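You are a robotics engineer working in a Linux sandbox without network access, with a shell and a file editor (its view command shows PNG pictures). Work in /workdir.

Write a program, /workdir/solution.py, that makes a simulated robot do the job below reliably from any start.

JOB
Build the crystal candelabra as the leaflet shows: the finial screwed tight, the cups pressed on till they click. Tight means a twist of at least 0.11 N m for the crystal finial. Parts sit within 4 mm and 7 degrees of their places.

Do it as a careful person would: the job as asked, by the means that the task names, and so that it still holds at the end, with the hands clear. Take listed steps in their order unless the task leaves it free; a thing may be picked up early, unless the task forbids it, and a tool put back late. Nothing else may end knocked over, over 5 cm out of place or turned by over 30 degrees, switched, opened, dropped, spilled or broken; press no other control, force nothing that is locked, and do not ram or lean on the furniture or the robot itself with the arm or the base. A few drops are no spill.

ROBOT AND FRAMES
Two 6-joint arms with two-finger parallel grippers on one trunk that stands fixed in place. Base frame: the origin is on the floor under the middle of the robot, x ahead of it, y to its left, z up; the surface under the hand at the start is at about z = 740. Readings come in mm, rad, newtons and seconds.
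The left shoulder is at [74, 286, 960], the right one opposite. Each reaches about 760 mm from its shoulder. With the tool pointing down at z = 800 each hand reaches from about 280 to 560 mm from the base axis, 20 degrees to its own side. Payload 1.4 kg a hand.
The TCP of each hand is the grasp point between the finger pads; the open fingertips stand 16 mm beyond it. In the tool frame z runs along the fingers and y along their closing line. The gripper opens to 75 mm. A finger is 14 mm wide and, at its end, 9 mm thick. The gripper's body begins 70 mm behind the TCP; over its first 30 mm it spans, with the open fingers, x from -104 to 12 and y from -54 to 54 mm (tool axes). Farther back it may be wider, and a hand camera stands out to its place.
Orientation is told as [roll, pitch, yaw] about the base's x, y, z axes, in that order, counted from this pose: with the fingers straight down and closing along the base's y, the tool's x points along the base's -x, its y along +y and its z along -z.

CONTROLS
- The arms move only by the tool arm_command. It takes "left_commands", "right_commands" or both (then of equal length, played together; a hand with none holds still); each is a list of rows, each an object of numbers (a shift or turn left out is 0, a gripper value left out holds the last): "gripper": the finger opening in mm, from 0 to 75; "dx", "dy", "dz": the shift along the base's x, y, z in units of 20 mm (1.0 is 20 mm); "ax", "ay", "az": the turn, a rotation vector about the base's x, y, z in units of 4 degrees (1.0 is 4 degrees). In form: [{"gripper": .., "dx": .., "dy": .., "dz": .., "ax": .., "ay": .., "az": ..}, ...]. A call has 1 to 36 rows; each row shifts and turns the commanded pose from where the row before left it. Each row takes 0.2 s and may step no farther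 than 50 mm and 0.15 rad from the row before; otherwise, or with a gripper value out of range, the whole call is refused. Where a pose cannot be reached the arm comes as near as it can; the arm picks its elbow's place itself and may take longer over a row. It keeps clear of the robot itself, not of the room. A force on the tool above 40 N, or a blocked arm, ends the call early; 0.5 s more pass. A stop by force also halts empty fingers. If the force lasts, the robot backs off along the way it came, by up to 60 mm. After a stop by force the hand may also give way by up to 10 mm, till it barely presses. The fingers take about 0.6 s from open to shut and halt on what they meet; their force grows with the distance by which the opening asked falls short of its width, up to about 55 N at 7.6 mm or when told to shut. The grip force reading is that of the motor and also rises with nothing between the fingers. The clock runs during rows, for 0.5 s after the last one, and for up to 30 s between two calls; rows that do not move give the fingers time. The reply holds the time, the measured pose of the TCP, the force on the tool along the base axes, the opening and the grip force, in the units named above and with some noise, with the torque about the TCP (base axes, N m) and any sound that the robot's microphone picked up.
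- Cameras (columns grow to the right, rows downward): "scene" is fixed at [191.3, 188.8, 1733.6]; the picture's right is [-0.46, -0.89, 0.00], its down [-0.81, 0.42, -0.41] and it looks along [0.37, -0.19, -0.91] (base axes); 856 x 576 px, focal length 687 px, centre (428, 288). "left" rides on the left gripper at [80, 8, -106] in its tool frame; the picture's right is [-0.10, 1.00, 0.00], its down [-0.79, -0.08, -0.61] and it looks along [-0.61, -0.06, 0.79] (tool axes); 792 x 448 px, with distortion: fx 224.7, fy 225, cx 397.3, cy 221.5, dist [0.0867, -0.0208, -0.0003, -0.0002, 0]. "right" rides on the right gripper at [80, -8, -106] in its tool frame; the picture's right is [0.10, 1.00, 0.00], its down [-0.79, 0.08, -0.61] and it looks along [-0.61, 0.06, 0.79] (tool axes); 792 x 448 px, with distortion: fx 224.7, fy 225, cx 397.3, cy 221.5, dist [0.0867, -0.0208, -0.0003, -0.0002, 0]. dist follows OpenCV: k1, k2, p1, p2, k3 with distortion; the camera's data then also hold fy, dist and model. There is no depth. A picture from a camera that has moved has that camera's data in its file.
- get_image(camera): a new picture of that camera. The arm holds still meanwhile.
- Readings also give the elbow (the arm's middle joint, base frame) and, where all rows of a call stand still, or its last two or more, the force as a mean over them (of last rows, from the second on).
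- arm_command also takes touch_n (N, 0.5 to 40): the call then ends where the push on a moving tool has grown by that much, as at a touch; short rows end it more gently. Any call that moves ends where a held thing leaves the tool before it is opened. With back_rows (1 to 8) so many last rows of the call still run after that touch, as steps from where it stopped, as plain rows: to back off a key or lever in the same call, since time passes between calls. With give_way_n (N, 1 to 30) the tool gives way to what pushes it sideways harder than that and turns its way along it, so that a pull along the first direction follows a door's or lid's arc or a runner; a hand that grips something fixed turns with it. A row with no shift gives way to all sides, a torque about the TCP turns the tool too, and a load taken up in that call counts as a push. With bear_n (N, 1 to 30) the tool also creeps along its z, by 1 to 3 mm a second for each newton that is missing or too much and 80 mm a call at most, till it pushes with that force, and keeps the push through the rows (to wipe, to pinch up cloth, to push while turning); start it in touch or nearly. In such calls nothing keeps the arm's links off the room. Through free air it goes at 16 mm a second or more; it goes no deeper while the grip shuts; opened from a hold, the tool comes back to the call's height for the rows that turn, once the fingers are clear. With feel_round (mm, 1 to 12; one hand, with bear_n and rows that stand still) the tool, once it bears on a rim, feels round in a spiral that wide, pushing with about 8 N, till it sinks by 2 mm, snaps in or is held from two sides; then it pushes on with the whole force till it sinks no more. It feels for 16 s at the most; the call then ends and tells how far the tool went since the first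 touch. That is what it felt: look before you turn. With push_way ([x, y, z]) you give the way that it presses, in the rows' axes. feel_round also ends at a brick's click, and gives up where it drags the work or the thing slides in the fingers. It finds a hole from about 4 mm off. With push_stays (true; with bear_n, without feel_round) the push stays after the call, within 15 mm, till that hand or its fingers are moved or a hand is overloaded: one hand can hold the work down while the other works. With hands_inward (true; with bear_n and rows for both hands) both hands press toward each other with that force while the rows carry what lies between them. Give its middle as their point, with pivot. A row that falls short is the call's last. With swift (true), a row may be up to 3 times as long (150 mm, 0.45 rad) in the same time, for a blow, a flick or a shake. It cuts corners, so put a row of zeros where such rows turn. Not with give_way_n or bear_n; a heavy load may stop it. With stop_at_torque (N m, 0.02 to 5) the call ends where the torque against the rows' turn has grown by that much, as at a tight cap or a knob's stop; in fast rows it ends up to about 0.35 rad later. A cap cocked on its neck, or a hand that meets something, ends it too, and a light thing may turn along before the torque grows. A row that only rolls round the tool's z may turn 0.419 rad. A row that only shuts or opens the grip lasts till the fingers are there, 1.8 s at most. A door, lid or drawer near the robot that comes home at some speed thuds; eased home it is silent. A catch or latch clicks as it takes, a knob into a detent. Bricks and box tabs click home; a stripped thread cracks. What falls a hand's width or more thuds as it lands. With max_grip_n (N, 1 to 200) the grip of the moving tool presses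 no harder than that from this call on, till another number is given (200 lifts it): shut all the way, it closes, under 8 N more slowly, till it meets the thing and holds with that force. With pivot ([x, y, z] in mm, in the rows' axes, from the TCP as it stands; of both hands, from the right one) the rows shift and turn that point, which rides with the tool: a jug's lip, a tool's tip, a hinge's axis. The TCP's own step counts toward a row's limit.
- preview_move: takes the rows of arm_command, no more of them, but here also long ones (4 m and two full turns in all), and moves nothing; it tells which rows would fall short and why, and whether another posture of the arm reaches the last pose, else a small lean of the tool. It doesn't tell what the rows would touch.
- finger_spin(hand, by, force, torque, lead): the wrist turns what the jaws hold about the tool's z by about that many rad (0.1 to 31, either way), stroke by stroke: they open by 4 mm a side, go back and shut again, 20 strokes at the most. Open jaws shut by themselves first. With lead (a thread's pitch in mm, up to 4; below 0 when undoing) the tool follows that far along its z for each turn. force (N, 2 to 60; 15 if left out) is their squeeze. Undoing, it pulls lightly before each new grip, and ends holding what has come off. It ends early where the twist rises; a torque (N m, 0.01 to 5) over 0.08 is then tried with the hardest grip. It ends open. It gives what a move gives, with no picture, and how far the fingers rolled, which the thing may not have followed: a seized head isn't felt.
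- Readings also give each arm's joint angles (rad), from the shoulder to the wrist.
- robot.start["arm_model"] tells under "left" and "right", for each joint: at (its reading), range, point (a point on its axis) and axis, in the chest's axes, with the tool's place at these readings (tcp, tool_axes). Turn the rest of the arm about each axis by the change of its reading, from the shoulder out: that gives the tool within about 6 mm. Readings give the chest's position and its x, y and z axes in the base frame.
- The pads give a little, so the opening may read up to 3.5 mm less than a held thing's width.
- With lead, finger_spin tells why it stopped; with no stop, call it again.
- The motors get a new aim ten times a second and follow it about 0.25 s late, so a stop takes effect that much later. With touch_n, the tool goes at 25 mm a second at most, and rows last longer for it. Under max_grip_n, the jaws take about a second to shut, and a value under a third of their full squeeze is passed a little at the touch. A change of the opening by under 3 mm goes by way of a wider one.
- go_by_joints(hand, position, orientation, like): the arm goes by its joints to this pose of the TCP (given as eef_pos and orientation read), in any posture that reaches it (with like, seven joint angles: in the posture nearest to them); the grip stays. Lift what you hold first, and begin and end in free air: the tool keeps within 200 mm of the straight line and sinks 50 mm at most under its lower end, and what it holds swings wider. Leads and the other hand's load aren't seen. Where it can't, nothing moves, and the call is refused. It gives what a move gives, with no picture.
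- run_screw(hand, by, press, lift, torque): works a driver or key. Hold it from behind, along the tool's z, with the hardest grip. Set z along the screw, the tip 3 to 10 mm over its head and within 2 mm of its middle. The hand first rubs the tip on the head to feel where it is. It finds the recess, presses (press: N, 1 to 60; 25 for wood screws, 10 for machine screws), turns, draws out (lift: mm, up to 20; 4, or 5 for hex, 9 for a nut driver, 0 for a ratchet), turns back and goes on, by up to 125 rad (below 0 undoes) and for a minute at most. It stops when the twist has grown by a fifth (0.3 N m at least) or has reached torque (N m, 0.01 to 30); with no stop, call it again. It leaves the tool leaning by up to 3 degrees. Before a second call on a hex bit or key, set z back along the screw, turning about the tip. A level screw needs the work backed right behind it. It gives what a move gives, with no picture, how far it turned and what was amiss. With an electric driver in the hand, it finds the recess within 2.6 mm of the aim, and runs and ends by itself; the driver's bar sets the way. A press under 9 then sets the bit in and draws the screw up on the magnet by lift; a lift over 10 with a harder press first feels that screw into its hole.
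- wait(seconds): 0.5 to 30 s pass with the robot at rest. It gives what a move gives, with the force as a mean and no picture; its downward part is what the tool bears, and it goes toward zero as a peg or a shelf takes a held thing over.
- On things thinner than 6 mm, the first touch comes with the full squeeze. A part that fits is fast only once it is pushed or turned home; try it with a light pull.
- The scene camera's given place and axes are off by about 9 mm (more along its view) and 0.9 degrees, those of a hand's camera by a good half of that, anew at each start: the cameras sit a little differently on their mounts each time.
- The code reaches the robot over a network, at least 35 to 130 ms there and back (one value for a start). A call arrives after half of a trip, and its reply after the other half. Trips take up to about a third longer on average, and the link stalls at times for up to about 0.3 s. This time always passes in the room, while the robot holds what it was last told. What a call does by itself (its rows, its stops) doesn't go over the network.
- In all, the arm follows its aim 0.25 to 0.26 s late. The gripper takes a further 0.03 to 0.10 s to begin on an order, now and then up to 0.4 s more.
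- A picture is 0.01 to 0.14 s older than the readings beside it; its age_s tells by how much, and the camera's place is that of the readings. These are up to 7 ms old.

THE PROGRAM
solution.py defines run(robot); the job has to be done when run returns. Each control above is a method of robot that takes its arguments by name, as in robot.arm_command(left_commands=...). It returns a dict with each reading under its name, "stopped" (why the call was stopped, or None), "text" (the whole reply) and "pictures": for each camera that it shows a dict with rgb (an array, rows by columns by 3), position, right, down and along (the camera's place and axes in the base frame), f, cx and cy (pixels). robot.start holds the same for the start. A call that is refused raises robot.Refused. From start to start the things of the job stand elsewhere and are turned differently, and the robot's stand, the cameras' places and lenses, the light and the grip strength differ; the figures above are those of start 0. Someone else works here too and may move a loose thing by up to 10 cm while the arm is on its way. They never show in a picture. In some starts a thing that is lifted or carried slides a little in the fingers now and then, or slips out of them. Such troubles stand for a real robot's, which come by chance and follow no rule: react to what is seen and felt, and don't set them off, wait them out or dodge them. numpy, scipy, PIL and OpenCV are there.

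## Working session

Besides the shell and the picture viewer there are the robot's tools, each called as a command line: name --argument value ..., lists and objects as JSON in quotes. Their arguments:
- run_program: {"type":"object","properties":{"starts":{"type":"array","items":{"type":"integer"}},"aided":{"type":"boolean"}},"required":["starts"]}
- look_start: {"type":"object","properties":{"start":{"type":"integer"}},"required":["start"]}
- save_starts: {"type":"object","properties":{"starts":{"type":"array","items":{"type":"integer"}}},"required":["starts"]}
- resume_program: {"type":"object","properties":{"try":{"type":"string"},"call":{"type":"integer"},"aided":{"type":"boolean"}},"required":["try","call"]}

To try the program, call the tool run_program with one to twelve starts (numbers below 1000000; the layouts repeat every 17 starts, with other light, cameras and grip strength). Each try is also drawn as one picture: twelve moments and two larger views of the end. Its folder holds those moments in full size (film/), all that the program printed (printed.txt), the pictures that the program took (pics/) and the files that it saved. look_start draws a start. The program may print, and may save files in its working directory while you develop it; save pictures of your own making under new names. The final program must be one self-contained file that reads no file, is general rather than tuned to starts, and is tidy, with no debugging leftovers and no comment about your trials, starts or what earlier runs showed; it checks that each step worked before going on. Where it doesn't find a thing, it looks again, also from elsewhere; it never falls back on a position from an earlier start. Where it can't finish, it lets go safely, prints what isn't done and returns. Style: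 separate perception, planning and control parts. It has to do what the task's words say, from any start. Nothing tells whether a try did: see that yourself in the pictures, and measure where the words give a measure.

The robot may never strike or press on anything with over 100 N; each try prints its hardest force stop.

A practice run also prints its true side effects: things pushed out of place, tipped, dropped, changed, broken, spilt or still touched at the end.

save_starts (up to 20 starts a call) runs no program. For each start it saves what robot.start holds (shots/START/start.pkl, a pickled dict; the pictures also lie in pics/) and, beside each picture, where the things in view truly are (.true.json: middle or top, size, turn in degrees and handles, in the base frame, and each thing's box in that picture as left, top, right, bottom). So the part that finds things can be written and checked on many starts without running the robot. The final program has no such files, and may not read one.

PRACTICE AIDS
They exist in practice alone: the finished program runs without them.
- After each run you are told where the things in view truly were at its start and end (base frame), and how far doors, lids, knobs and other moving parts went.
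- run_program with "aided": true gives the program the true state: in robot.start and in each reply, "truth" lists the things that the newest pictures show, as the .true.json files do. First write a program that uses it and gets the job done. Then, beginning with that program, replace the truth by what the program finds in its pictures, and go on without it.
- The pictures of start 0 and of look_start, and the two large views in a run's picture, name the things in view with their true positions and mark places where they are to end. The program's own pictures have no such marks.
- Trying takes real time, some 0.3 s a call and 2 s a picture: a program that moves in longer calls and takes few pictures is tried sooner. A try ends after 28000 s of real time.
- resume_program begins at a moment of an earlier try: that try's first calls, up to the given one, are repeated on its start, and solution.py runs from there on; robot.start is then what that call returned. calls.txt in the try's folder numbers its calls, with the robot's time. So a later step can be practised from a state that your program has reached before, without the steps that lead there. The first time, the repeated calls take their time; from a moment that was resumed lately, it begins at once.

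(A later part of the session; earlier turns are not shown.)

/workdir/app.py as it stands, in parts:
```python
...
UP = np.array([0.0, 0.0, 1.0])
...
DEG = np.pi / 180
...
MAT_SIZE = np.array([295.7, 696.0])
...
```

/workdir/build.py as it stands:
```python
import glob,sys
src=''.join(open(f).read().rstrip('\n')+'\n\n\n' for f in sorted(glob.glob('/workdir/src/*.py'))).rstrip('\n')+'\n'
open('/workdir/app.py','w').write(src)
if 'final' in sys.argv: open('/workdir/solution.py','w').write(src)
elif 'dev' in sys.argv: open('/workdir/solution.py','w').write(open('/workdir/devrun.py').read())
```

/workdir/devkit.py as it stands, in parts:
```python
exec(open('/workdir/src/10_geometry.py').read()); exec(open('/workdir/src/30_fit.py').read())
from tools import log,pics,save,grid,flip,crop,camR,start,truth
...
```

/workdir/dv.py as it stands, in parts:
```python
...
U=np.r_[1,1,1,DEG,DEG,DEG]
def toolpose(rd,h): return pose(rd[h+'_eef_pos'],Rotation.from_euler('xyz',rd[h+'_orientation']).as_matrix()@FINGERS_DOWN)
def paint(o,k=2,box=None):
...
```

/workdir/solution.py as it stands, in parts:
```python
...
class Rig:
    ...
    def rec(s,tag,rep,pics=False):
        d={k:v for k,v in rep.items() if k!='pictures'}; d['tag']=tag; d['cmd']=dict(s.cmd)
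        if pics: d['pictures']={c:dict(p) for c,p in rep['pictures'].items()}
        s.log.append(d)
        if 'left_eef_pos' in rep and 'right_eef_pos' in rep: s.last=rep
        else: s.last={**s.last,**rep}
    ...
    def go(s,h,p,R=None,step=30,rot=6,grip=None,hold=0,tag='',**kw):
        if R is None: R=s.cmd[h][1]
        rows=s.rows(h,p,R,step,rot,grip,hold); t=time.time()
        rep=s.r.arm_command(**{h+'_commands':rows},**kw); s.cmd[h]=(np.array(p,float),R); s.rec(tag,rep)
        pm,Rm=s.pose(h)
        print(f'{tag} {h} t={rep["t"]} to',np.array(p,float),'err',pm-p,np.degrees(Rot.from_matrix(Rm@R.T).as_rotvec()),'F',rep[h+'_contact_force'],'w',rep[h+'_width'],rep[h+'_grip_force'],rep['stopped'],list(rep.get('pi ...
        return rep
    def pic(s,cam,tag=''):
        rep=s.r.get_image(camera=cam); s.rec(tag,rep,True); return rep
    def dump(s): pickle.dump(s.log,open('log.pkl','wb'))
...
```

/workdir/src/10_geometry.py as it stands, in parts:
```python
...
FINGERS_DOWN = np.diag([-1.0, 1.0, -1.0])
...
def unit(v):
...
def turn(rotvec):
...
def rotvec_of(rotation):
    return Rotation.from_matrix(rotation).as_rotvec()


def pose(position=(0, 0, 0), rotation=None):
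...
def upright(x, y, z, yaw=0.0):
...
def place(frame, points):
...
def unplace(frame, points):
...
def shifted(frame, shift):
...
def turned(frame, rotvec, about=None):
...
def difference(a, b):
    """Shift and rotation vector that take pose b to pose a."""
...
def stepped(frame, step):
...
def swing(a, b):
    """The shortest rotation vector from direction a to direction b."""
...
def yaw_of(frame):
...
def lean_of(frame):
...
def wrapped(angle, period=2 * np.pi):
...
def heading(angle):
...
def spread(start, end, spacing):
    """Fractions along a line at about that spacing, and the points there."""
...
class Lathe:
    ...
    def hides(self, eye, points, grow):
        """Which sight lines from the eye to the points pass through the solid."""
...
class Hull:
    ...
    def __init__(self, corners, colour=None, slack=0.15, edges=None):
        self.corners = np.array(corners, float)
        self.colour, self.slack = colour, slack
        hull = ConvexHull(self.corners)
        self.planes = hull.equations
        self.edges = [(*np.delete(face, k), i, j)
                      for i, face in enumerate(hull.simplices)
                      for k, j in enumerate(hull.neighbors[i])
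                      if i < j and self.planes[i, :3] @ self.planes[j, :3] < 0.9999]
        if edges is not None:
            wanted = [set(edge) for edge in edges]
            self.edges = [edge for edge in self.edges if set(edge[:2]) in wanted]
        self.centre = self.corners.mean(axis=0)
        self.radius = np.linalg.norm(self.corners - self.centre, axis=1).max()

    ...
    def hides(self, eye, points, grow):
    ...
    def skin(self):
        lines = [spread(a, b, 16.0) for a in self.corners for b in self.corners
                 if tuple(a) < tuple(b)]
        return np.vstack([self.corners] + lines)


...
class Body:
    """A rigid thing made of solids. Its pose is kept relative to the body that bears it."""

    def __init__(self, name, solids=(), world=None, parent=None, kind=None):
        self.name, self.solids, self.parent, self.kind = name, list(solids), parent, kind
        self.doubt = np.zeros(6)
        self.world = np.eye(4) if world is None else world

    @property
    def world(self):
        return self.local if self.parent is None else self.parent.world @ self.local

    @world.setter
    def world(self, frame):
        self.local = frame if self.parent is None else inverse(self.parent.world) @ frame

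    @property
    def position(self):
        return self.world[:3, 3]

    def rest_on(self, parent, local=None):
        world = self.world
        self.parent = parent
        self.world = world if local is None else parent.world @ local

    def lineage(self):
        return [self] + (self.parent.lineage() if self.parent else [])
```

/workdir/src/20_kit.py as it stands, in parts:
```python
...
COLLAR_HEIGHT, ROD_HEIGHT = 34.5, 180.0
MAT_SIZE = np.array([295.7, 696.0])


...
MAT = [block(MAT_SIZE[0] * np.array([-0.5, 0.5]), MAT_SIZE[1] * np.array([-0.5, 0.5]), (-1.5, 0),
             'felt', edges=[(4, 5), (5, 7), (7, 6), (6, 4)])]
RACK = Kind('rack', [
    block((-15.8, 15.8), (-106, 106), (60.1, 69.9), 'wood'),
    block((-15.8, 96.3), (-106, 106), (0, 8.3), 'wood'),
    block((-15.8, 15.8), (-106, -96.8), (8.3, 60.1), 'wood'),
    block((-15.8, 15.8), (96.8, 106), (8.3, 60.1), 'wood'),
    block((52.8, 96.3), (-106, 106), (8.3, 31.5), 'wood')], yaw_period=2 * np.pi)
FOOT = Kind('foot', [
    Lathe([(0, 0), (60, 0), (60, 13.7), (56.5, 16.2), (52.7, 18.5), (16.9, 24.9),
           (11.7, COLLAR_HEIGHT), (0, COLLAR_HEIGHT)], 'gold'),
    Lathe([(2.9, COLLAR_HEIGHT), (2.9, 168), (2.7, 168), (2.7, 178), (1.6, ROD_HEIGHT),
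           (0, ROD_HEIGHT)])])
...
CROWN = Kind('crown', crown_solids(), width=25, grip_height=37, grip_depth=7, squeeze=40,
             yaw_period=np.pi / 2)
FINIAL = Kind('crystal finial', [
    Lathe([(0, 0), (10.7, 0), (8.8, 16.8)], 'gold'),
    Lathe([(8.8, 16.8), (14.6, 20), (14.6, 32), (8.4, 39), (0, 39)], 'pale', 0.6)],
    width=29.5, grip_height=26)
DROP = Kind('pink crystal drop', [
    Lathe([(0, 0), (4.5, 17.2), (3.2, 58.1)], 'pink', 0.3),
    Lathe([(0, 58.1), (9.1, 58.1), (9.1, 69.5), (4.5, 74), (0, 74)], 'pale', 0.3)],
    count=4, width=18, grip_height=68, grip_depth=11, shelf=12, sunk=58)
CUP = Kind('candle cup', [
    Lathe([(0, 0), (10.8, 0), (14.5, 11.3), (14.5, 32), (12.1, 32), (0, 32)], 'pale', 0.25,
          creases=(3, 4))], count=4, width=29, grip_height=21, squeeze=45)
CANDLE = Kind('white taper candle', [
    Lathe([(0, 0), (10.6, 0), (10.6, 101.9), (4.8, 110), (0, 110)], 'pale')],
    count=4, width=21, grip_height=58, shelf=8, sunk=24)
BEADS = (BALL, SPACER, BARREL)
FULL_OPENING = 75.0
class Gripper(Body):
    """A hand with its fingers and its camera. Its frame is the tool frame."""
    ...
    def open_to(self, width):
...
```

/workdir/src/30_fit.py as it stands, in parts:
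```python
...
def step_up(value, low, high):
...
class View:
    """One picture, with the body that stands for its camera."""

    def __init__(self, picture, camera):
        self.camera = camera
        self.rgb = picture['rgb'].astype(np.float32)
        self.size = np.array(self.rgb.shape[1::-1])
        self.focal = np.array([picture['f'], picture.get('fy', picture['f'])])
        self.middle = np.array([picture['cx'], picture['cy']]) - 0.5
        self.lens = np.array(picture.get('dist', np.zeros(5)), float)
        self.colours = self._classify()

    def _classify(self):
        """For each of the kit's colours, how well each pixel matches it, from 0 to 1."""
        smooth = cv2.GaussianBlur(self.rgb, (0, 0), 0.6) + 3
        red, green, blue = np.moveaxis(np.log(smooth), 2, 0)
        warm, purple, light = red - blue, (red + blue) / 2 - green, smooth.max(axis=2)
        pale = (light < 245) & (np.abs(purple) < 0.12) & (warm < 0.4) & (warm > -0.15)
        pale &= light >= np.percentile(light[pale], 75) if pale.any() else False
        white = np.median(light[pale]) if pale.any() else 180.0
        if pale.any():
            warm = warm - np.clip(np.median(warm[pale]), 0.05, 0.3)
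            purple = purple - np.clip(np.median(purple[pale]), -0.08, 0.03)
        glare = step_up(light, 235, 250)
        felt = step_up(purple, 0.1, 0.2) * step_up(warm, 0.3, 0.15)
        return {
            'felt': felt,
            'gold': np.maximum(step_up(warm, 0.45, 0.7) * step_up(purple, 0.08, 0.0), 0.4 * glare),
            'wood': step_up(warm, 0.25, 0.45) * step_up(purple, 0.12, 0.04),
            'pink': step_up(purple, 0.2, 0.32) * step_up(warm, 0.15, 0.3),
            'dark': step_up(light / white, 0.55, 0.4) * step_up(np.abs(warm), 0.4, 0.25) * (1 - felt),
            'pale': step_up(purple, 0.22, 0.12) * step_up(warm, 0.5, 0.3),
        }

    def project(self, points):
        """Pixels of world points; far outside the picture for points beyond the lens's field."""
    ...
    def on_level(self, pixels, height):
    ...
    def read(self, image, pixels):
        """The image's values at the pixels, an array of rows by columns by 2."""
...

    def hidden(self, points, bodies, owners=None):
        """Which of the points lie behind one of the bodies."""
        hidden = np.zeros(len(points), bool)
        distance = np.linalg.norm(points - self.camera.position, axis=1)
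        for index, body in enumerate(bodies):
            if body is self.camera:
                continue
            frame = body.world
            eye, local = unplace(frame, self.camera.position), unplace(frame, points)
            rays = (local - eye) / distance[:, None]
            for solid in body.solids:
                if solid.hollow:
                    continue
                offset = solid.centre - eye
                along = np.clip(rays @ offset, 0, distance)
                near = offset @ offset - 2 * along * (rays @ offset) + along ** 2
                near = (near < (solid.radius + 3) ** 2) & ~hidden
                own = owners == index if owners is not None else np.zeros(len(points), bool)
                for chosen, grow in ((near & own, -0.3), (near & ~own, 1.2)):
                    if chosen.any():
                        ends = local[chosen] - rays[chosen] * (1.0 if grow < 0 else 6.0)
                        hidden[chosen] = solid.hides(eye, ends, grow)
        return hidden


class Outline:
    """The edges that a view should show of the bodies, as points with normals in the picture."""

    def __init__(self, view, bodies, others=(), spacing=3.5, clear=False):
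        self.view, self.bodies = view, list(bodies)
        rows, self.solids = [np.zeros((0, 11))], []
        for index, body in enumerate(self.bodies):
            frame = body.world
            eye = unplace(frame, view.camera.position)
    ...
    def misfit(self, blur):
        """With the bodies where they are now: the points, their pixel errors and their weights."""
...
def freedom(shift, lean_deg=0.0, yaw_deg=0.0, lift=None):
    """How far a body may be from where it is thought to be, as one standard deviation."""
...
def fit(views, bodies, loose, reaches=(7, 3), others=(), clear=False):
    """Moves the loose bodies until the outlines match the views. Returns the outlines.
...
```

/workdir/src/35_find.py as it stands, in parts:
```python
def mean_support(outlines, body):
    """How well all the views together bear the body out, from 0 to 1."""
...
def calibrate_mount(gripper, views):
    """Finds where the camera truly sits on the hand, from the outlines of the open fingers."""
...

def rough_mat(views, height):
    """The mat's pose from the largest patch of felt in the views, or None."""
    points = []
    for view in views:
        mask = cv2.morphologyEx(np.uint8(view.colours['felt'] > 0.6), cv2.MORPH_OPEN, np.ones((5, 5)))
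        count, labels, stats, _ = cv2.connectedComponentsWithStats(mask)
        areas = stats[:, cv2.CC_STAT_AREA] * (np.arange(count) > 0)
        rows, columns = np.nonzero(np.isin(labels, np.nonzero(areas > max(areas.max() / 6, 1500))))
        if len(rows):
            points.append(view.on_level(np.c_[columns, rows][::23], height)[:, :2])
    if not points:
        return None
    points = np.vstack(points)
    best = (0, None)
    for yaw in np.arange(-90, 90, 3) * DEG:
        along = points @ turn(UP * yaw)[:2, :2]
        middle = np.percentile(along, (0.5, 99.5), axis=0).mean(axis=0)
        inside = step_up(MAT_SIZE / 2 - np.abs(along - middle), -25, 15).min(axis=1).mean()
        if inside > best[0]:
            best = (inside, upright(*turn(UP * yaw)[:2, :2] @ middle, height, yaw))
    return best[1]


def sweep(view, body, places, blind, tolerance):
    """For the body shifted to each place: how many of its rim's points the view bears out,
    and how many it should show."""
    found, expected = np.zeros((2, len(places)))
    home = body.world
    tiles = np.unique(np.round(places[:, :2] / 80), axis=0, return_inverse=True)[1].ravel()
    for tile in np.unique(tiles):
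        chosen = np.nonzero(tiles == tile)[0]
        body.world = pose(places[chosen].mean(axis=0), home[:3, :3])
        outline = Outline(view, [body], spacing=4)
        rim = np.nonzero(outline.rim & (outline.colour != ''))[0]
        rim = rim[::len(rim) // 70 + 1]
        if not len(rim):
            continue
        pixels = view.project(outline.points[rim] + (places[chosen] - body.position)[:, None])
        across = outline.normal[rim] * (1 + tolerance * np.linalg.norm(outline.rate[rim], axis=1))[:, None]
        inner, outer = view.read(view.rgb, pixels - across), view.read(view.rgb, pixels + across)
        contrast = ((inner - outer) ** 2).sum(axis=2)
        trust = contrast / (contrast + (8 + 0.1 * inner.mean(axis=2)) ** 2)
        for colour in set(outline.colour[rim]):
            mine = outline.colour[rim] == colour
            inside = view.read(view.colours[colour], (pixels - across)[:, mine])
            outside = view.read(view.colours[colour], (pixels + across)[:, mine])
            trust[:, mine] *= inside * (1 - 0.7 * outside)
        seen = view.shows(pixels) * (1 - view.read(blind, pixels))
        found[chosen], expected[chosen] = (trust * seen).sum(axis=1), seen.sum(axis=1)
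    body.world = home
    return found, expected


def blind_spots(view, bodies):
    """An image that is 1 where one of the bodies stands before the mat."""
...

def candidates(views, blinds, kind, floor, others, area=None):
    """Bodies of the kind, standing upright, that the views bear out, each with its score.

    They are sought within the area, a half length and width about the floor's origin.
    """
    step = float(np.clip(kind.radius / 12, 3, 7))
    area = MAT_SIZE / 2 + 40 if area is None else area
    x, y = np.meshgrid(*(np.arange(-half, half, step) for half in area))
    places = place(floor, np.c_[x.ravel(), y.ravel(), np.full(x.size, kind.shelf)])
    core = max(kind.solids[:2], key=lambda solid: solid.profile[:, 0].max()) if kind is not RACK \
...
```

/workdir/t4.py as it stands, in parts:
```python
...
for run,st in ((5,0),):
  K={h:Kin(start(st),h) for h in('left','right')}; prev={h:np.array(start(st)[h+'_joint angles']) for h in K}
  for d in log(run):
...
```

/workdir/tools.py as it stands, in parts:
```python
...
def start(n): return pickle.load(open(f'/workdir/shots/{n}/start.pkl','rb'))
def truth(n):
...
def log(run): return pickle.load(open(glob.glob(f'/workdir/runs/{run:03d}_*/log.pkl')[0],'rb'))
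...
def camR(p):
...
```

View /workdir/tmp/a.png

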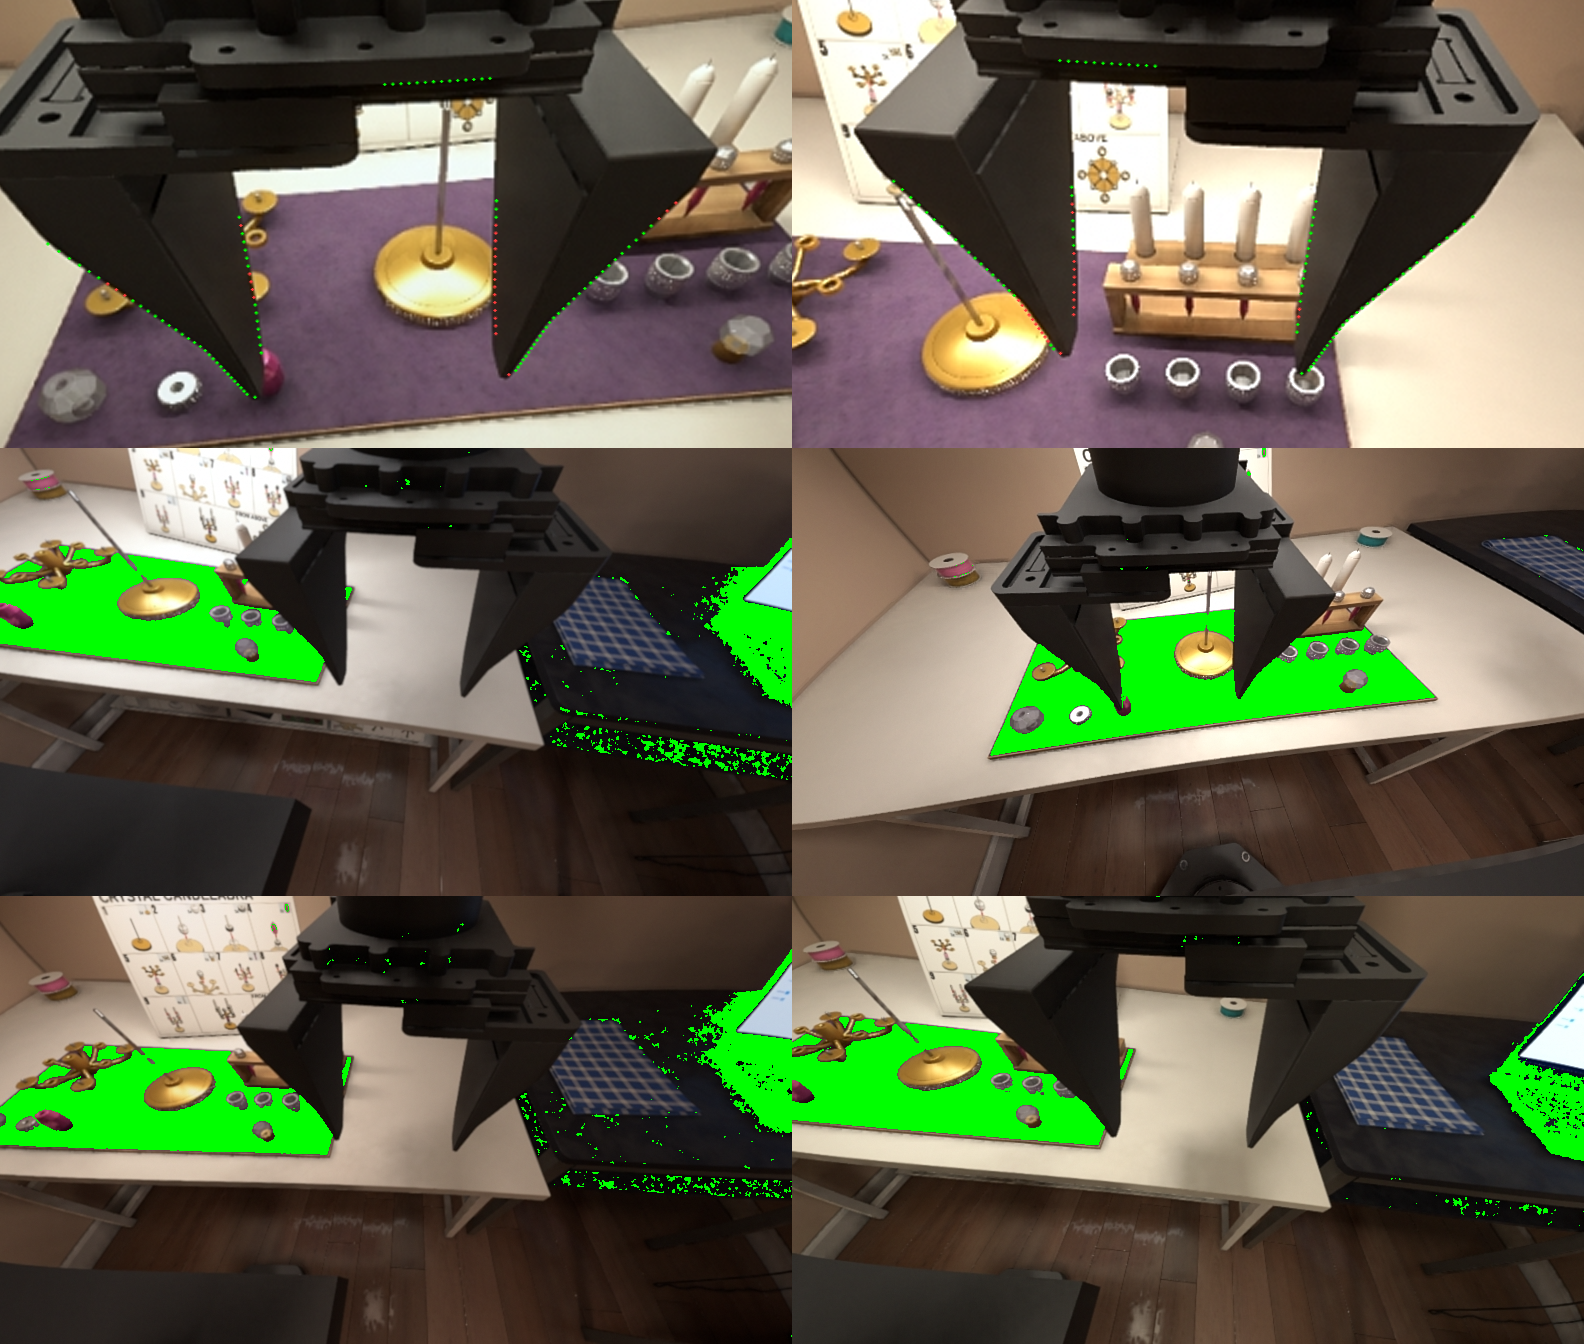

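```bash
cd /workdir; export OMP_NUM_THREADS=1 OPENBLAS_NUM_THREADS=1; cat > t3.py <<'E'
from dv import *
n,c=0,'left'
s=start(n);p=s['pictures'][c]; g=Gripper(c,toolpose(s,c),pose(p['position'],camR(p))); v=View(p,g.camera); calibrate_mount(g,[v])
o=Outline(v,[g.rail],clear=True); print(o.pixels[:3],o.normal[:3],o.rim[:3],o.colour[:3])
u,w=o.pixels[5].astype(int); print(np.c_[v.rgb[w-14:w+6,u],v.colours['dark'][w-14:w+6,u],v.colours['felt'][w-14:w+6,u]])
for n in (0,2,3,5,7,12,1003):
    v=View(start(n)['pictures']['right'],Body('c')); L=np.log(cv2.GaussianBlur(v.rgb,(0,0),1)+3); m=v.colours['felt']>.6; X=np.arange(792)[None]+0*m
    for mm in (m&(X>400),m&(X<100)):
        if mm.sum(): print(n,mm.sum(),np.percentile((L[...,0]-L[...,1])[mm],(2,50,98)),np.percentile((L[...,2]-L[...,1])[mm],(2,50,98)))
E
python3 t3.py
```

```text
[[403.18 341.26]
 [399.1  341.47]
 [395.02 341.68]] [[-0.05 -1.  ]
 [-0.05 -1.  ]
 [-0.05 -1.  ]] [ True  True  True] ['dark' 'dark' 'dark']
[[242.   246.   229.     0.     0.  ]
 [243.   248.   231.     0.     0.  ]
 [243.   249.   234.     0.     0.  ]
 [242.   248.   238.     0.     0.  ]
 [148.   151.   145.     0.     0.  ]
 [ 42.    42.    36.     1.     0.  ]
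 [ 17.    13.     5.     0.     0.  ]
 [ 25.    19.    10.     0.     0.  ]
 [ 29.    23.    12.     0.     0.  ]
 [ 22.    16.     6.     0.     0.  ]
 [ 17.    11.     2.     0.     0.  ]
 [ 18.    12.     4.     0.     0.  ]
 [ 18.    12.     5.     0.     0.  ]
 [ 17.    11.     5.     0.     0.  ]
 [ 14.     8.     2.     0.     0.  ]
 [ 28.    23.    16.     0.37   0.  ]
 [ 31.    26.    20.     0.97   0.  ]
 [ 30.    24.    18.     0.87   0.  ]
 [ 31.    26.    19.     0.92   0.  ]
 [ 29.    25.    18.     1.     0.  ]]
0 24714 [0.25 0.29 0.34] [0.02 0.2  0.22]
0 166 [0.1  0.2  0.26] [-0.06  0.1   0.18]
2 21395 [0.19 0.24 0.31] [0.11 0.29 0.32]
2 7653 [-0.35 -0.02  0.29] [0.09 0.68 1.2 ]
3 23908 [0.22 0.27 0.34] [0.01 0.2  0.24]
3 157 [-0.04  0.14  0.29] [-0.06  0.09  0.3 ]
5 20862 [0.27 0.32 0.38] [0.03 0.22 0.25]
5 8033 [-0.25  0.03  0.4 ] [0.02 0.6  1.17]
7 32255 [0.24 0.28 0.34] [0.1  0.28 0.31]
7 309 [-0.06  0.15  0.27] [0.02 0.17 0.38]
12 22465 [0.21 0.26 0.32] [0.08 0.26 0.29]
12 334 [0.   0.15 0.27] [0.01 0.17 0.29]
1003 27580 [0.27 0.31 0.36] [0.05 0.23 0.26]
1003 84 [0.13 0.23 0.37] [-0.04  0.07  0.17]
```

```bash
cd /workdir; export OMP_NUM_THREADS=1 OPENBLAS_NUM_THREADS=1; python3 - <<'E'
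s=open('/workdir/src/30_fit.py').read()
s=s.replace('''        felt = step_up(purple, 0.1, 0.2) * step_up(warm, 0.3, 0.15)
''','''        black = step_up(light / white, 0.2, 0.13)
        felt = step_up(purple, 0.1, 0.2) * step_up(warm, 0.3, 0.15) * step_up(warm, -0.6, -0.45)
        dim = step_up(light / white, 0.55, 0.4) * step_up(np.abs(warm), 0.4, 0.25) * (1 - felt)
''')
s=s.replace('''step_up(light / white, 0.55, 0.4) * step_up(np.abs(warm), 0.4, 0.25) * (1 - felt),
''','''np.maximum(dim, black),
''')
open('/workdir/src/30_fit.py','w').write(s)
s=open('/workdir/src/35_find.py').read()
a=s.index('def rough_mat'); b=s.index('def sweep')
s=s[:a]+'''def rough_mat(views, height):
    """The pose at which a mat of its size covers the most felt in the views, or None."""
    points = []
    for view in views:
        mask = cv2.morphologyEx(np.uint8(view.colours['felt'] > 0.6), cv2.MORPH_OPEN, np.ones((5, 5)))
        rows, columns = np.nonzero(mask[::3, ::3])
        if len(rows):
            points.append(view.on_level(3 * np.c_[columns, rows], height)[:, :2])
    if sum(map(len, points)) < 300:
        return None
    points, cell, best = np.vstack(points), 8.0, (0, None)
    middle, bins = np.median(points, axis=0), np.arange(-75.5, 76) * cell
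    for yaw in np.arange(-90, 90, 3) * DEG:
        axes = turn(UP * yaw)[:2, :2]
        felt = np.float32(np.histogram2d(*((points - middle) @ axes).T, bins)[0] > 0)
        cover = cv2.GaussianBlur(cv2.blur(felt, tuple(int(n) for n in MAT_SIZE[::-1] / cell)), (0, 0), 2)
        if cover.max() > best[0]:
            centre = (np.array(np.unravel_index(cover.argmax(), cover.shape)) - 75) * cell
            best = (cover.max(), upright(*middle + axes @ centre, height, yaw))
    return best[1]


'''+s[b:]
open('/workdir/src/35_find.py','w').write(s)
E
python3 build.py; python3 t5.py
```

```text
0 0.67 [-2.6 -5.3 -2.9  0.2  0.1 -0.1] 0.63 [ 4.9 -3.4 -3.5 -0.2  0.1  0.2]  mat [-13. -18.] 0 1.9
1 0.66 [-4.6 -2.8 -3.4  0.3  0.1 -0.1] 0.65 [ 0.7 -0.5  2.1  0.2 -0.3 -0.1]  mat [-28.  29.] -3 1.7
2 0.62 [ 4.3  2.5 -0.2  0.2  0.3 -0. ] 0.63 [ 4.1  3.3  3.   0.3  0.2 -0.2]  mat [-5. 43.] -3 1.9
3 0.69 [-11.6  -1.4  10.6   0.1   0.3   0. ] 0.62 [-1.2 -1.9 -2.8  0.2 -0.1 -0.1]  mat [-1. -0.] 0 1.8
4 0.68 [ 1.4  3.5  2.8  0.1 -0.4 -0.1] 0.65 [-5.3 -3.3 12.8  0.1  0.3  0.1]  mat [-27.  26.] 0 1.7
5 0.68 [ 1.3 -4.2 -7.5  0.3 -0.3 -0.2] 0.64 [ 5.8  0.9 -4.3  0.2 -0.1 -0.2]  mat [-27. -15.] 0 1.9
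6 0.63 [  4.3   2.1 -11.    0.1   0.2  -0.1] 0.61 [-3.8  1.8  3.9  0.2  0.3 -0.1]  mat [-11.  32.] 0 1.9
7 0.66 [ 4.4 -1.3  2.6 -0.  -0.3  0.1] 0.67 [ 1.2  2.4 -2.8 -0.2 -0.2  0.1]  mat [-19.  39.] 3 1.9
8 0.71 [-5.   1.7  2.5  0.1  0.2 -0.1] 0.66 [-1.8 -3.1  3.3  0.1  0.5  0.1]  mat [5. 5.] 3 1.5
9 0.69 [-0.9  0.2  6.8  0.5  0.1 -0.3] 0.63 [-0.6 -5.4  3.   0.2  0.4 -0.1]  mat [-16.   2.] -3 1.8
10 0.69 [-4.6 -1.1 -6.1  0.2 -0.1 -0.1] 0.61 [-0.8 -1.4  2.2  0.5  0.  -0.2]  mat [ 0. -3.] -3 1.9
11 0.62 [ 2.  -0.1 -9.8 -0.2 -0.2  0.2] 0.63 [-7.2  0.1 -1.6  0.1  0.3 -0. ]  mat [-11.  -9.] 0 1.6
12 0.67 [-1.7  0.9 -5.3 -0.3  0.2  0.1] 0.63 [  8.4   0.3 -12.9  -0.1  -0.3   0.1]  mat [-5.  3.] -3 1.8
13 0.65 [-6.1 -7.7  1.8 -0.4  0.1  0.4] 0.61 [ 2.6  0.6 -8.2 -0.1 -0.1 -0. ]  mat [-10.   2.] 0 1.9
14 0.64 [-0.8 -1.5 -4.1  0.3 -0.1 -0.1] 0.70 [ 4.1 -2.8  0.9 -0.8  0.3  0.3]  mat [-12. -20.] -3 1.8
15 0.65 [  5.    3.3 -14.7  -0.5   0.1   0.2] 0.62 [ 0.6  1.3  4.9 -0.1 -0.1  0.1]  mat [-34. -24.] 0 1.7
16 0.64 [ 2.  -2.8 -7.2  0.4  0.1 -0.2] 0.65 [-2.7 -2.7  2.4  0.1  0.1 -0. ]  mat [ 2. 20.] -3 1.6
17 0.63 [-4.4  4.1  0.5  0.   0.1 -0. ] 0.66 [-2.2 -1.2  5.2  0.1 -0.1 -0.1]  mat [-21. -22.] -3 1.8
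20 0.65 [ 1.8 -3.  -5.4  0.   0.  -0.1] 0.65 [ 0.2 -5.9  2.9  0.5  0.  -0.1]  mat [-46. -12.] 0 1.7
21 0.68 [ 3.2 -0.4  1.1 -0.  -0.  -0.1] 0.64 [-4.4  4.9  4.5  0.3  0.2 -0.2]  mat [-24.  38.] 0 1.5
34 0.65 [ 3.1  0.8  2.5 -0.2  0.3  0.2] 0.70 [-3.8  6.4 -1.9  0.2  0.  -0.1]  mat [-13. -20.] 0 1.4
37 0.61 [-1.7 -3.4  0.4 -0.   0.1  0.2] 0.67 [-1.   0.4 -0.7 -0.1  0.2  0.2]  mat [-44.   4.] 0 1.3
38 0.64 [  9.7   2.9 -16.6  -0.3  -0.2   0.2] 0.59 [-1.9 -1.3  4.4 -0.2  0.2  0.1]  mat [-25.  34.] 0 0.9
1000 0.72 [ 4.  -2.3  6.4 -0.  -0.2 -0. ] 0.71 [-4.2  0.6 -1.9 -0.   0.4 -0.1]  mat [-10.  -9.] -3 0.9
1001 0.70 [ 1.7  0.2  3.   0.1  0.1 -0. ] 0.71 [10.5 -2.4 -0.8 -0.1  0.1 -0. ]  mat [-34. -22.] 0 1.0
1002 0.70 [ 2.   4.8 -8.6  0.3  0.3 -0.2] 0.69 [-0.3 -1.5 -1.8  0.4 -0.1 -0.3]  mat [-5. -5.] -3 1.0
1003 0.67 [ 5.6 -2.7 -3.9  0.1  0.1  0.1] 0.59 [ 8.6 -0.8 -9.1  0.2 -0.  -0.1]  mat [-15. -18.] -3 1.0
1004 0.63 [-0.6 -0.2  0.  -0.3  0.3  0.1] 0.67 [-2.2 -1.1  7.9  0.4  0.  -0.2]  mat [-36.  19.] -6 0.9
1005 0.65 [-11.7   3.    2.2  -0.2  -0.3   0.1] 0.65 [ 6.4 -1.7 -4.3 -0.7 -0.1  0.3]  mat [-10.  37.] -6 0.9
1006 0.69 [-0.8  7.4  0.4 -0.   0.1  0. ] 0.64 [-8.1  2.8  2.9  0.1 -0.2 -0.1]  mat [-39.  -9.] 0 0.9
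1007 0.69 [-3.3  7.4  6.6  0.6 -0.1 -0.3] 0.59 [ 1.3 -4.3 -5.6  0.2 -0.1 -0. ]  mat [-27.  32.] 0 0.9
1008 0.67 [ 1.1  0.6 -9.2  0.2  0.2 -0. ] 0.71 [-3.1  2.6  3.5  0.1  0.3 -0.1]  mat [-10.  13.] 0 0.9
1009 0.67 [ 6.4  6.6 -4.7 -0.7 -0.1  0.3] 0.62 [ 5.8  3.5 -8.7 -0.1 -0.2  0. ]  mat [-13.  24.] 0 1.0
1010 0.71 [ 4.9  0.8  9.7  0.5 -0.3 -0.1] 0.68 [-5.8  2.6  1.5 -0.   0.5  0. ]  mat [-19.  35.] 3 0.9
1011 0.68 [-6.4  3.   6.6 -0.2 -0.1  0.1] 0.68 [-0.3  5.7 -0.9  0.1 -0.1 -0.1]  mat [-7. 13.] -3 1.0
1012 0.73 [-4.  -5.   9.3  0.2  0.3  0. ] 0.61 [-2.5  4.8  9.6  0.2  0.  -0.1]  mat [-17.   7.] 0 0.9
1013 0.71 [-4.7 -4.1  6.5  0.1  0.1 -0.1] 0.64 [-2.4 -2.4  5.2  0.2 -0.4 -0.1]  mat [-12.  -8.] 0 0.9
```

```bash
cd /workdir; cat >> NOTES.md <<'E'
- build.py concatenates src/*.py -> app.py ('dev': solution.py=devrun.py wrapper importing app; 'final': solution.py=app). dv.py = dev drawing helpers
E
cat > src/38_scene.py <<'E'
class Trouble(Exception):
    """A step did not work. The message says what was seen or felt."""


class Scene:
    """What is known of the mat and the things on it, kept up to date from the hand cameras."""

    SEEN = 0.3

    def __init__(self, link, arms):
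        self.link, self.arms = link, arms
        self.mat = None
        self.things = []

    @property
    def level(self):
        return self.mat.position[2]

    def of_kind(self, kind):
        return [thing for thing in self.things if thing.kind is kind]

    def hands(self):
        return [piece for arm in self.arms for piece in arm.gripper.pieces]

    def views(self, arms):
        return [View(self.link.picture(arm.side), arm.gripper.camera) for arm in arms]

    def find_mat(self, views):
        """Fixes the common frame by the mat, as both hands see it."""
        rough = rough_mat(views, TABLE_HEIGHT)
        if rough is None:
            return False
        guesses = [arm.gripper.world for arm in self.arms]
        results = []
        for nudge in ((0, 0), (25, 0), (-25, 0), (0, 30), (0, -30)):
            mat = Body('mat', MAT, rough @ pose((*nudge, 0)))
            for arm, guess in zip(self.arms, guesses):
                arm.gripper.world = guess
            loose = {mat: freedom(60, 0, 8, lift=12),
                     **{arm.gripper: freedom(6, 3, 3) for arm in self.arms}}
            outlines = fit(views, [mat], loose, (50, 30, 16, 8, 3), self.hands())
            results.append((min(outline.support(mat)[0] for outline in outlines), mat,
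                            [(arm.gripper.world, arm.gripper.doubt) for arm in self.arms]))
            if results[-1][0] > 0.55:
                break
        support, mat, hands = max(results, key=lambda result: result[0])
        for arm, guess, (frame, doubt) in zip(self.arms, guesses, hands):
            arm.gripper.world, arm.gripper.doubt = (frame if support > self.SEEN else guess), doubt
            if support > self.SEEN:
                arm.learn()
        self.mat = mat if support > self.SEEN else None
        return self.mat is not None

    def look(self, arms, loose=None, reaches=(10, 5, 3)):
        """Takes a picture with each arm, and fits the hands and the loose things to them."""
        loose, views = loose or {}, self.views(arms)
        hands = {arm.gripper: arm.doubt() for arm in arms}
        grippers = [arm.gripper for arm in self.arms]
        unsure = [thing for thing in self.things if any(
            body in grippers or loose.get(body, [0])[0] > 2 for body in thing.lineage())]
        steady = [self.mat] + [thing for thing in self.things if thing not in unsure]
        wide = max(doubt[:3].max() + 200 * doubt[3:].max() for doubt in hands.values())
        fit(views, steady, hands, (30, 16, 8) if wide > 9 else (14, 7), self.hands() + unsure)
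        outlines = fit(views, [self.mat] + self.things, {**hands, **loose}, reaches, self.hands())
        for arm, outline in zip(arms, outlines):
            if outline.misfit(0.6)[2].mean() > self.SEEN:
                arm.learn()
            arm.refresh()
        return outlines

    def snapshot(self, arm):
        """A view from where the arm is now, that stays valid when the arm has moved on."""
        view = self.look([arm])[0].view
        view.camera = Body('camera', world=view.camera.world)
        view.covers = [Body(piece.name, piece.solids, piece.world) for piece in self.hands()
                       if piece is not arm.gripper.camera]
        return view

    def take_stock(self, views, wanted):
        """Adds as many things of each kind as wanted, if the views show them."""
        for group in ((FOOT,), (RACK,), (CROWN,), (DROP, CANDLE), BEADS + (FINIAL, CUP)):
            kinds = [kind for kind in group if wanted.get(kind)]
            if not kinds:
                continue
            blinds = [blind_spots(view, view.covers + self.things) for view in views]
            found = []
            for kind in kinds:
                for rack in self.of_kind(RACK) if kind.sunk else [None]:
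                    floor = rack.world @ pose((40, 0, 0)) if rack else self.mat.world
                    found += candidates(views, blinds, kind, floor, self.things,
                                        (55, 105) if rack else MAT_SIZE / 2 + 40)
            missing = dict(wanted)
            for score, body in sorted(found, key=lambda result: -result[0]):
                if score > self.SEEN and missing[body.kind] and not self.crowded(body):
                    missing[body.kind] -= 1
                    body.score = score
                    self.things.append(body)

    def crowded(self, body):
        """Whether another thing takes up the room of this one."""
        for thing in self.things:
            points = unplace(body.world, place(thing.world, thing.kind.skin))
            if thing.kind is RACK and body.kind.sunk:
                continue
            radius = min(body.kind.radius, 60) - 4
            if ((np.hypot(*points[:, :2].T) < radius) & (np.abs(points[:, 2] - body.kind.height / 2)
                                                         < body.kind.height / 2 + 2)).any():
                return True
        return False


E
cat > src/40_arm_model.py <<'E'
class Chain:
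    """An arm's joints, as the robot describes them."""

    def __init__(self, start, side):
        model = start['arm_model'][side]
        self.used = np.nonzero(np.any(model['axis'], axis=1))[0]
        chest = pose(start['chest position'], np.array(start['chest axes']).T)
        self.rest = np.array(model['at'])[self.used]
        self.low, self.high = np.array(model['range'])[self.used].T
        self.points = place(chest, model['point'])[self.used]
        self.axes = unit(np.array(model['axis'])[self.used] @ chest[:3, :3].T)
        self.tool = chest @ pose(model['tcp'], turn(rotvec_of(np.array(model['tool_axes']).T)))

    def forward(self, angles):
        """The tool's pose, its Jacobian, and a point on each joint's axis."""
        rotation, shift = np.eye(3), np.zeros(3)
        points, axes = np.zeros((2, len(angles), 3))
        for i, change in enumerate(angles - self.rest):
            points[i], axes[i] = rotation @ self.points[i] + shift, rotation @ self.axes[i]
            rotation = rotation @ turn(self.axes[i] * change)
            shift = points[i] - rotation @ self.points[i]
        tool = pose(shift, rotation) @ self.tool
        return tool, np.c_[np.cross(axes, tool[:3, 3] - points), axes].T, points

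    def solve(self, goal, angles):
        """The joint angles nearest to the given ones that reach the goal, or None."""
        scale = np.repeat([1, 200], 3)
        for _ in range(25):
            tool, jacobian, _ = self.forward(angles)
            error, jacobian = difference(goal, tool) * scale, jacobian * scale[:, None]
            if np.abs(error).max() < 0.3:
                return angles
            step = np.linalg.solve(jacobian.T @ jacobian + 20 * np.eye(6), jacobian.T @ error)
            moved = np.clip(angles + step / max(1, 2 * np.abs(step).max()), self.low, self.high)
            if np.abs(moved - angles).max() < 1e-4:
                break
            angles = moved
        return None

    def margin(self, angles):
        """How far the nearest joint is from its stop, or the elbow from being stretched out."""
        return min((angles - self.low).min(), (self.high - angles).min(), angles[2] - 0.35)


class Deviation:
    """How the hand's true pose differs from the motors' reading, learnt from the pictures.

    A Kalman filter holds the joints' offsets, their sag, the offsets of hand and base, and a
    remainder that counts only near the pose of the last picture.
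    """

    LASTING = np.r_[np.full(6, 2 * DEG), 0.005, 0.005, 0.02, np.full(3, 4), np.full(3, DEG),
                    np.full(3, 8)]
    PASSING = freedom(0.9, 0.2, 0.2)
    LINK_WEIGHTS = np.array([0, 12.7, 9.8, 3.9, 3.9, 6.9])

    def __init__(self, chain):
        self.chain, self.seen_at = chain, np.eye(4)
        self.state = np.zeros(len(self.LASTING) + 6)
        self.covariance = np.diag(np.r_[self.LASTING, self.PASSING] ** 2)

    def _model(self, angles):
        tool, jacobian, points = self.chain.forward(angles)
        centres = (points + np.vstack([points[1:], tool[:3, 3]])) / 2
        torques = [self.LINK_WEIGHTS[i:] @ np.cross(centres[i:] - points[i], -UP)
                   @ jacobian[3:, i] / 1000 for i in (1, 2, 3)]
        rates = np.hstack([jacobian, jacobian[:, 1:4] * torques, np.kron(np.eye(2), tool[:3, :3]),
                           np.eye(6, 3), np.eye(6)])
        away = np.linalg.norm(difference(tool, self.seen_at) * np.repeat([1, 200], 3))
        keep = np.r_[np.ones(len(self.LASTING)), np.full(6, np.exp(-away / 120))]
        covariance = self.covariance * np.outer(keep, keep)
        covariance[-6:, -6:] += np.diag((1.02 - keep[-1] ** 2) * self.PASSING ** 2)
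        return tool, rates, self.state * keep, covariance

    def at(self, angles):
        """The step from the read pose to the true one, and its standard deviation."""
        _, rates, state, covariance = self._model(angles)
        return rates @ state, np.sqrt(np.diag(rates @ covariance @ rates.T))

    def learn(self, angles, step, doubt):
        self.seen_at, rates, state, covariance = self._model(angles)
        noise = np.diag(doubt ** 2 + freedom(0.1, 0.02, 0.02) ** 2)
        gain = covariance @ rates.T @ np.linalg.inv(rates @ covariance @ rates.T + noise)
        self.state = state + gain @ (step - rates @ state)
        self.covariance = covariance - gain @ rates @ covariance


E
cat > src/50_plan.py <<'E'
# ========================================================================= planning


def tool_axes(yaw, tilt):
    """The fingers pointing down, tilted forward and then turned about the vertical."""
    return turn(UP * yaw) @ turn((0, -tilt, 0)) @ FINGERS_DOWN


def grip_pose(kind, base, yaw, tilt):
    """The hand's pose for holding an upright part whose base is at that point."""
    axes = tool_axes(yaw, tilt)
    return pose(base + UP * kind.grip_height - axes[:, 2] * kind.grip_depth, axes)


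def raised(frame, height):
    return shifted(frame, UP * height)


def drawn_back(frame, distance):
    return frame @ pose((0, 0, -distance))


def between(start, end, spacing):
    """Poses from start to end at about that spacing, a degree counting as 3 mm."""
    step = difference(end, start)
    count = int(np.ceil(max(np.linalg.norm(step[:3]), 170 * np.linalg.norm(step[3:]), 1) / spacing))
    return [stepped(start, step * k / count) for k in range(1, count + 1)]


def carrying(hand, part, goal):
    """The hand's pose that stands the part which it holds upright with its base at the goal."""
    held = hand @ part.local
    hand = turned(hand, swing(held[:3, 2], UP), held[:3, 3])
    return shifted(hand, goal - held[:3, 3])


class Space:
    """The room that one hand has among the things, the other hand and further points."""

    def __init__(self, scene, arm, opening=None, leave=(), other_hand=True, points=()):
        gripper = arm.gripper
        self.scene, self.arm = scene, arm
        self.shells = gripper.shells(arm.width if opening is None else opening)
        clouds = [np.reshape(points, (-1, 3))]
        for thing in scene.things:
            if thing.parent is gripper and thing not in leave:
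                self.shells.append((thing.local, thing.kind.envelope))
            elif thing not in leave:
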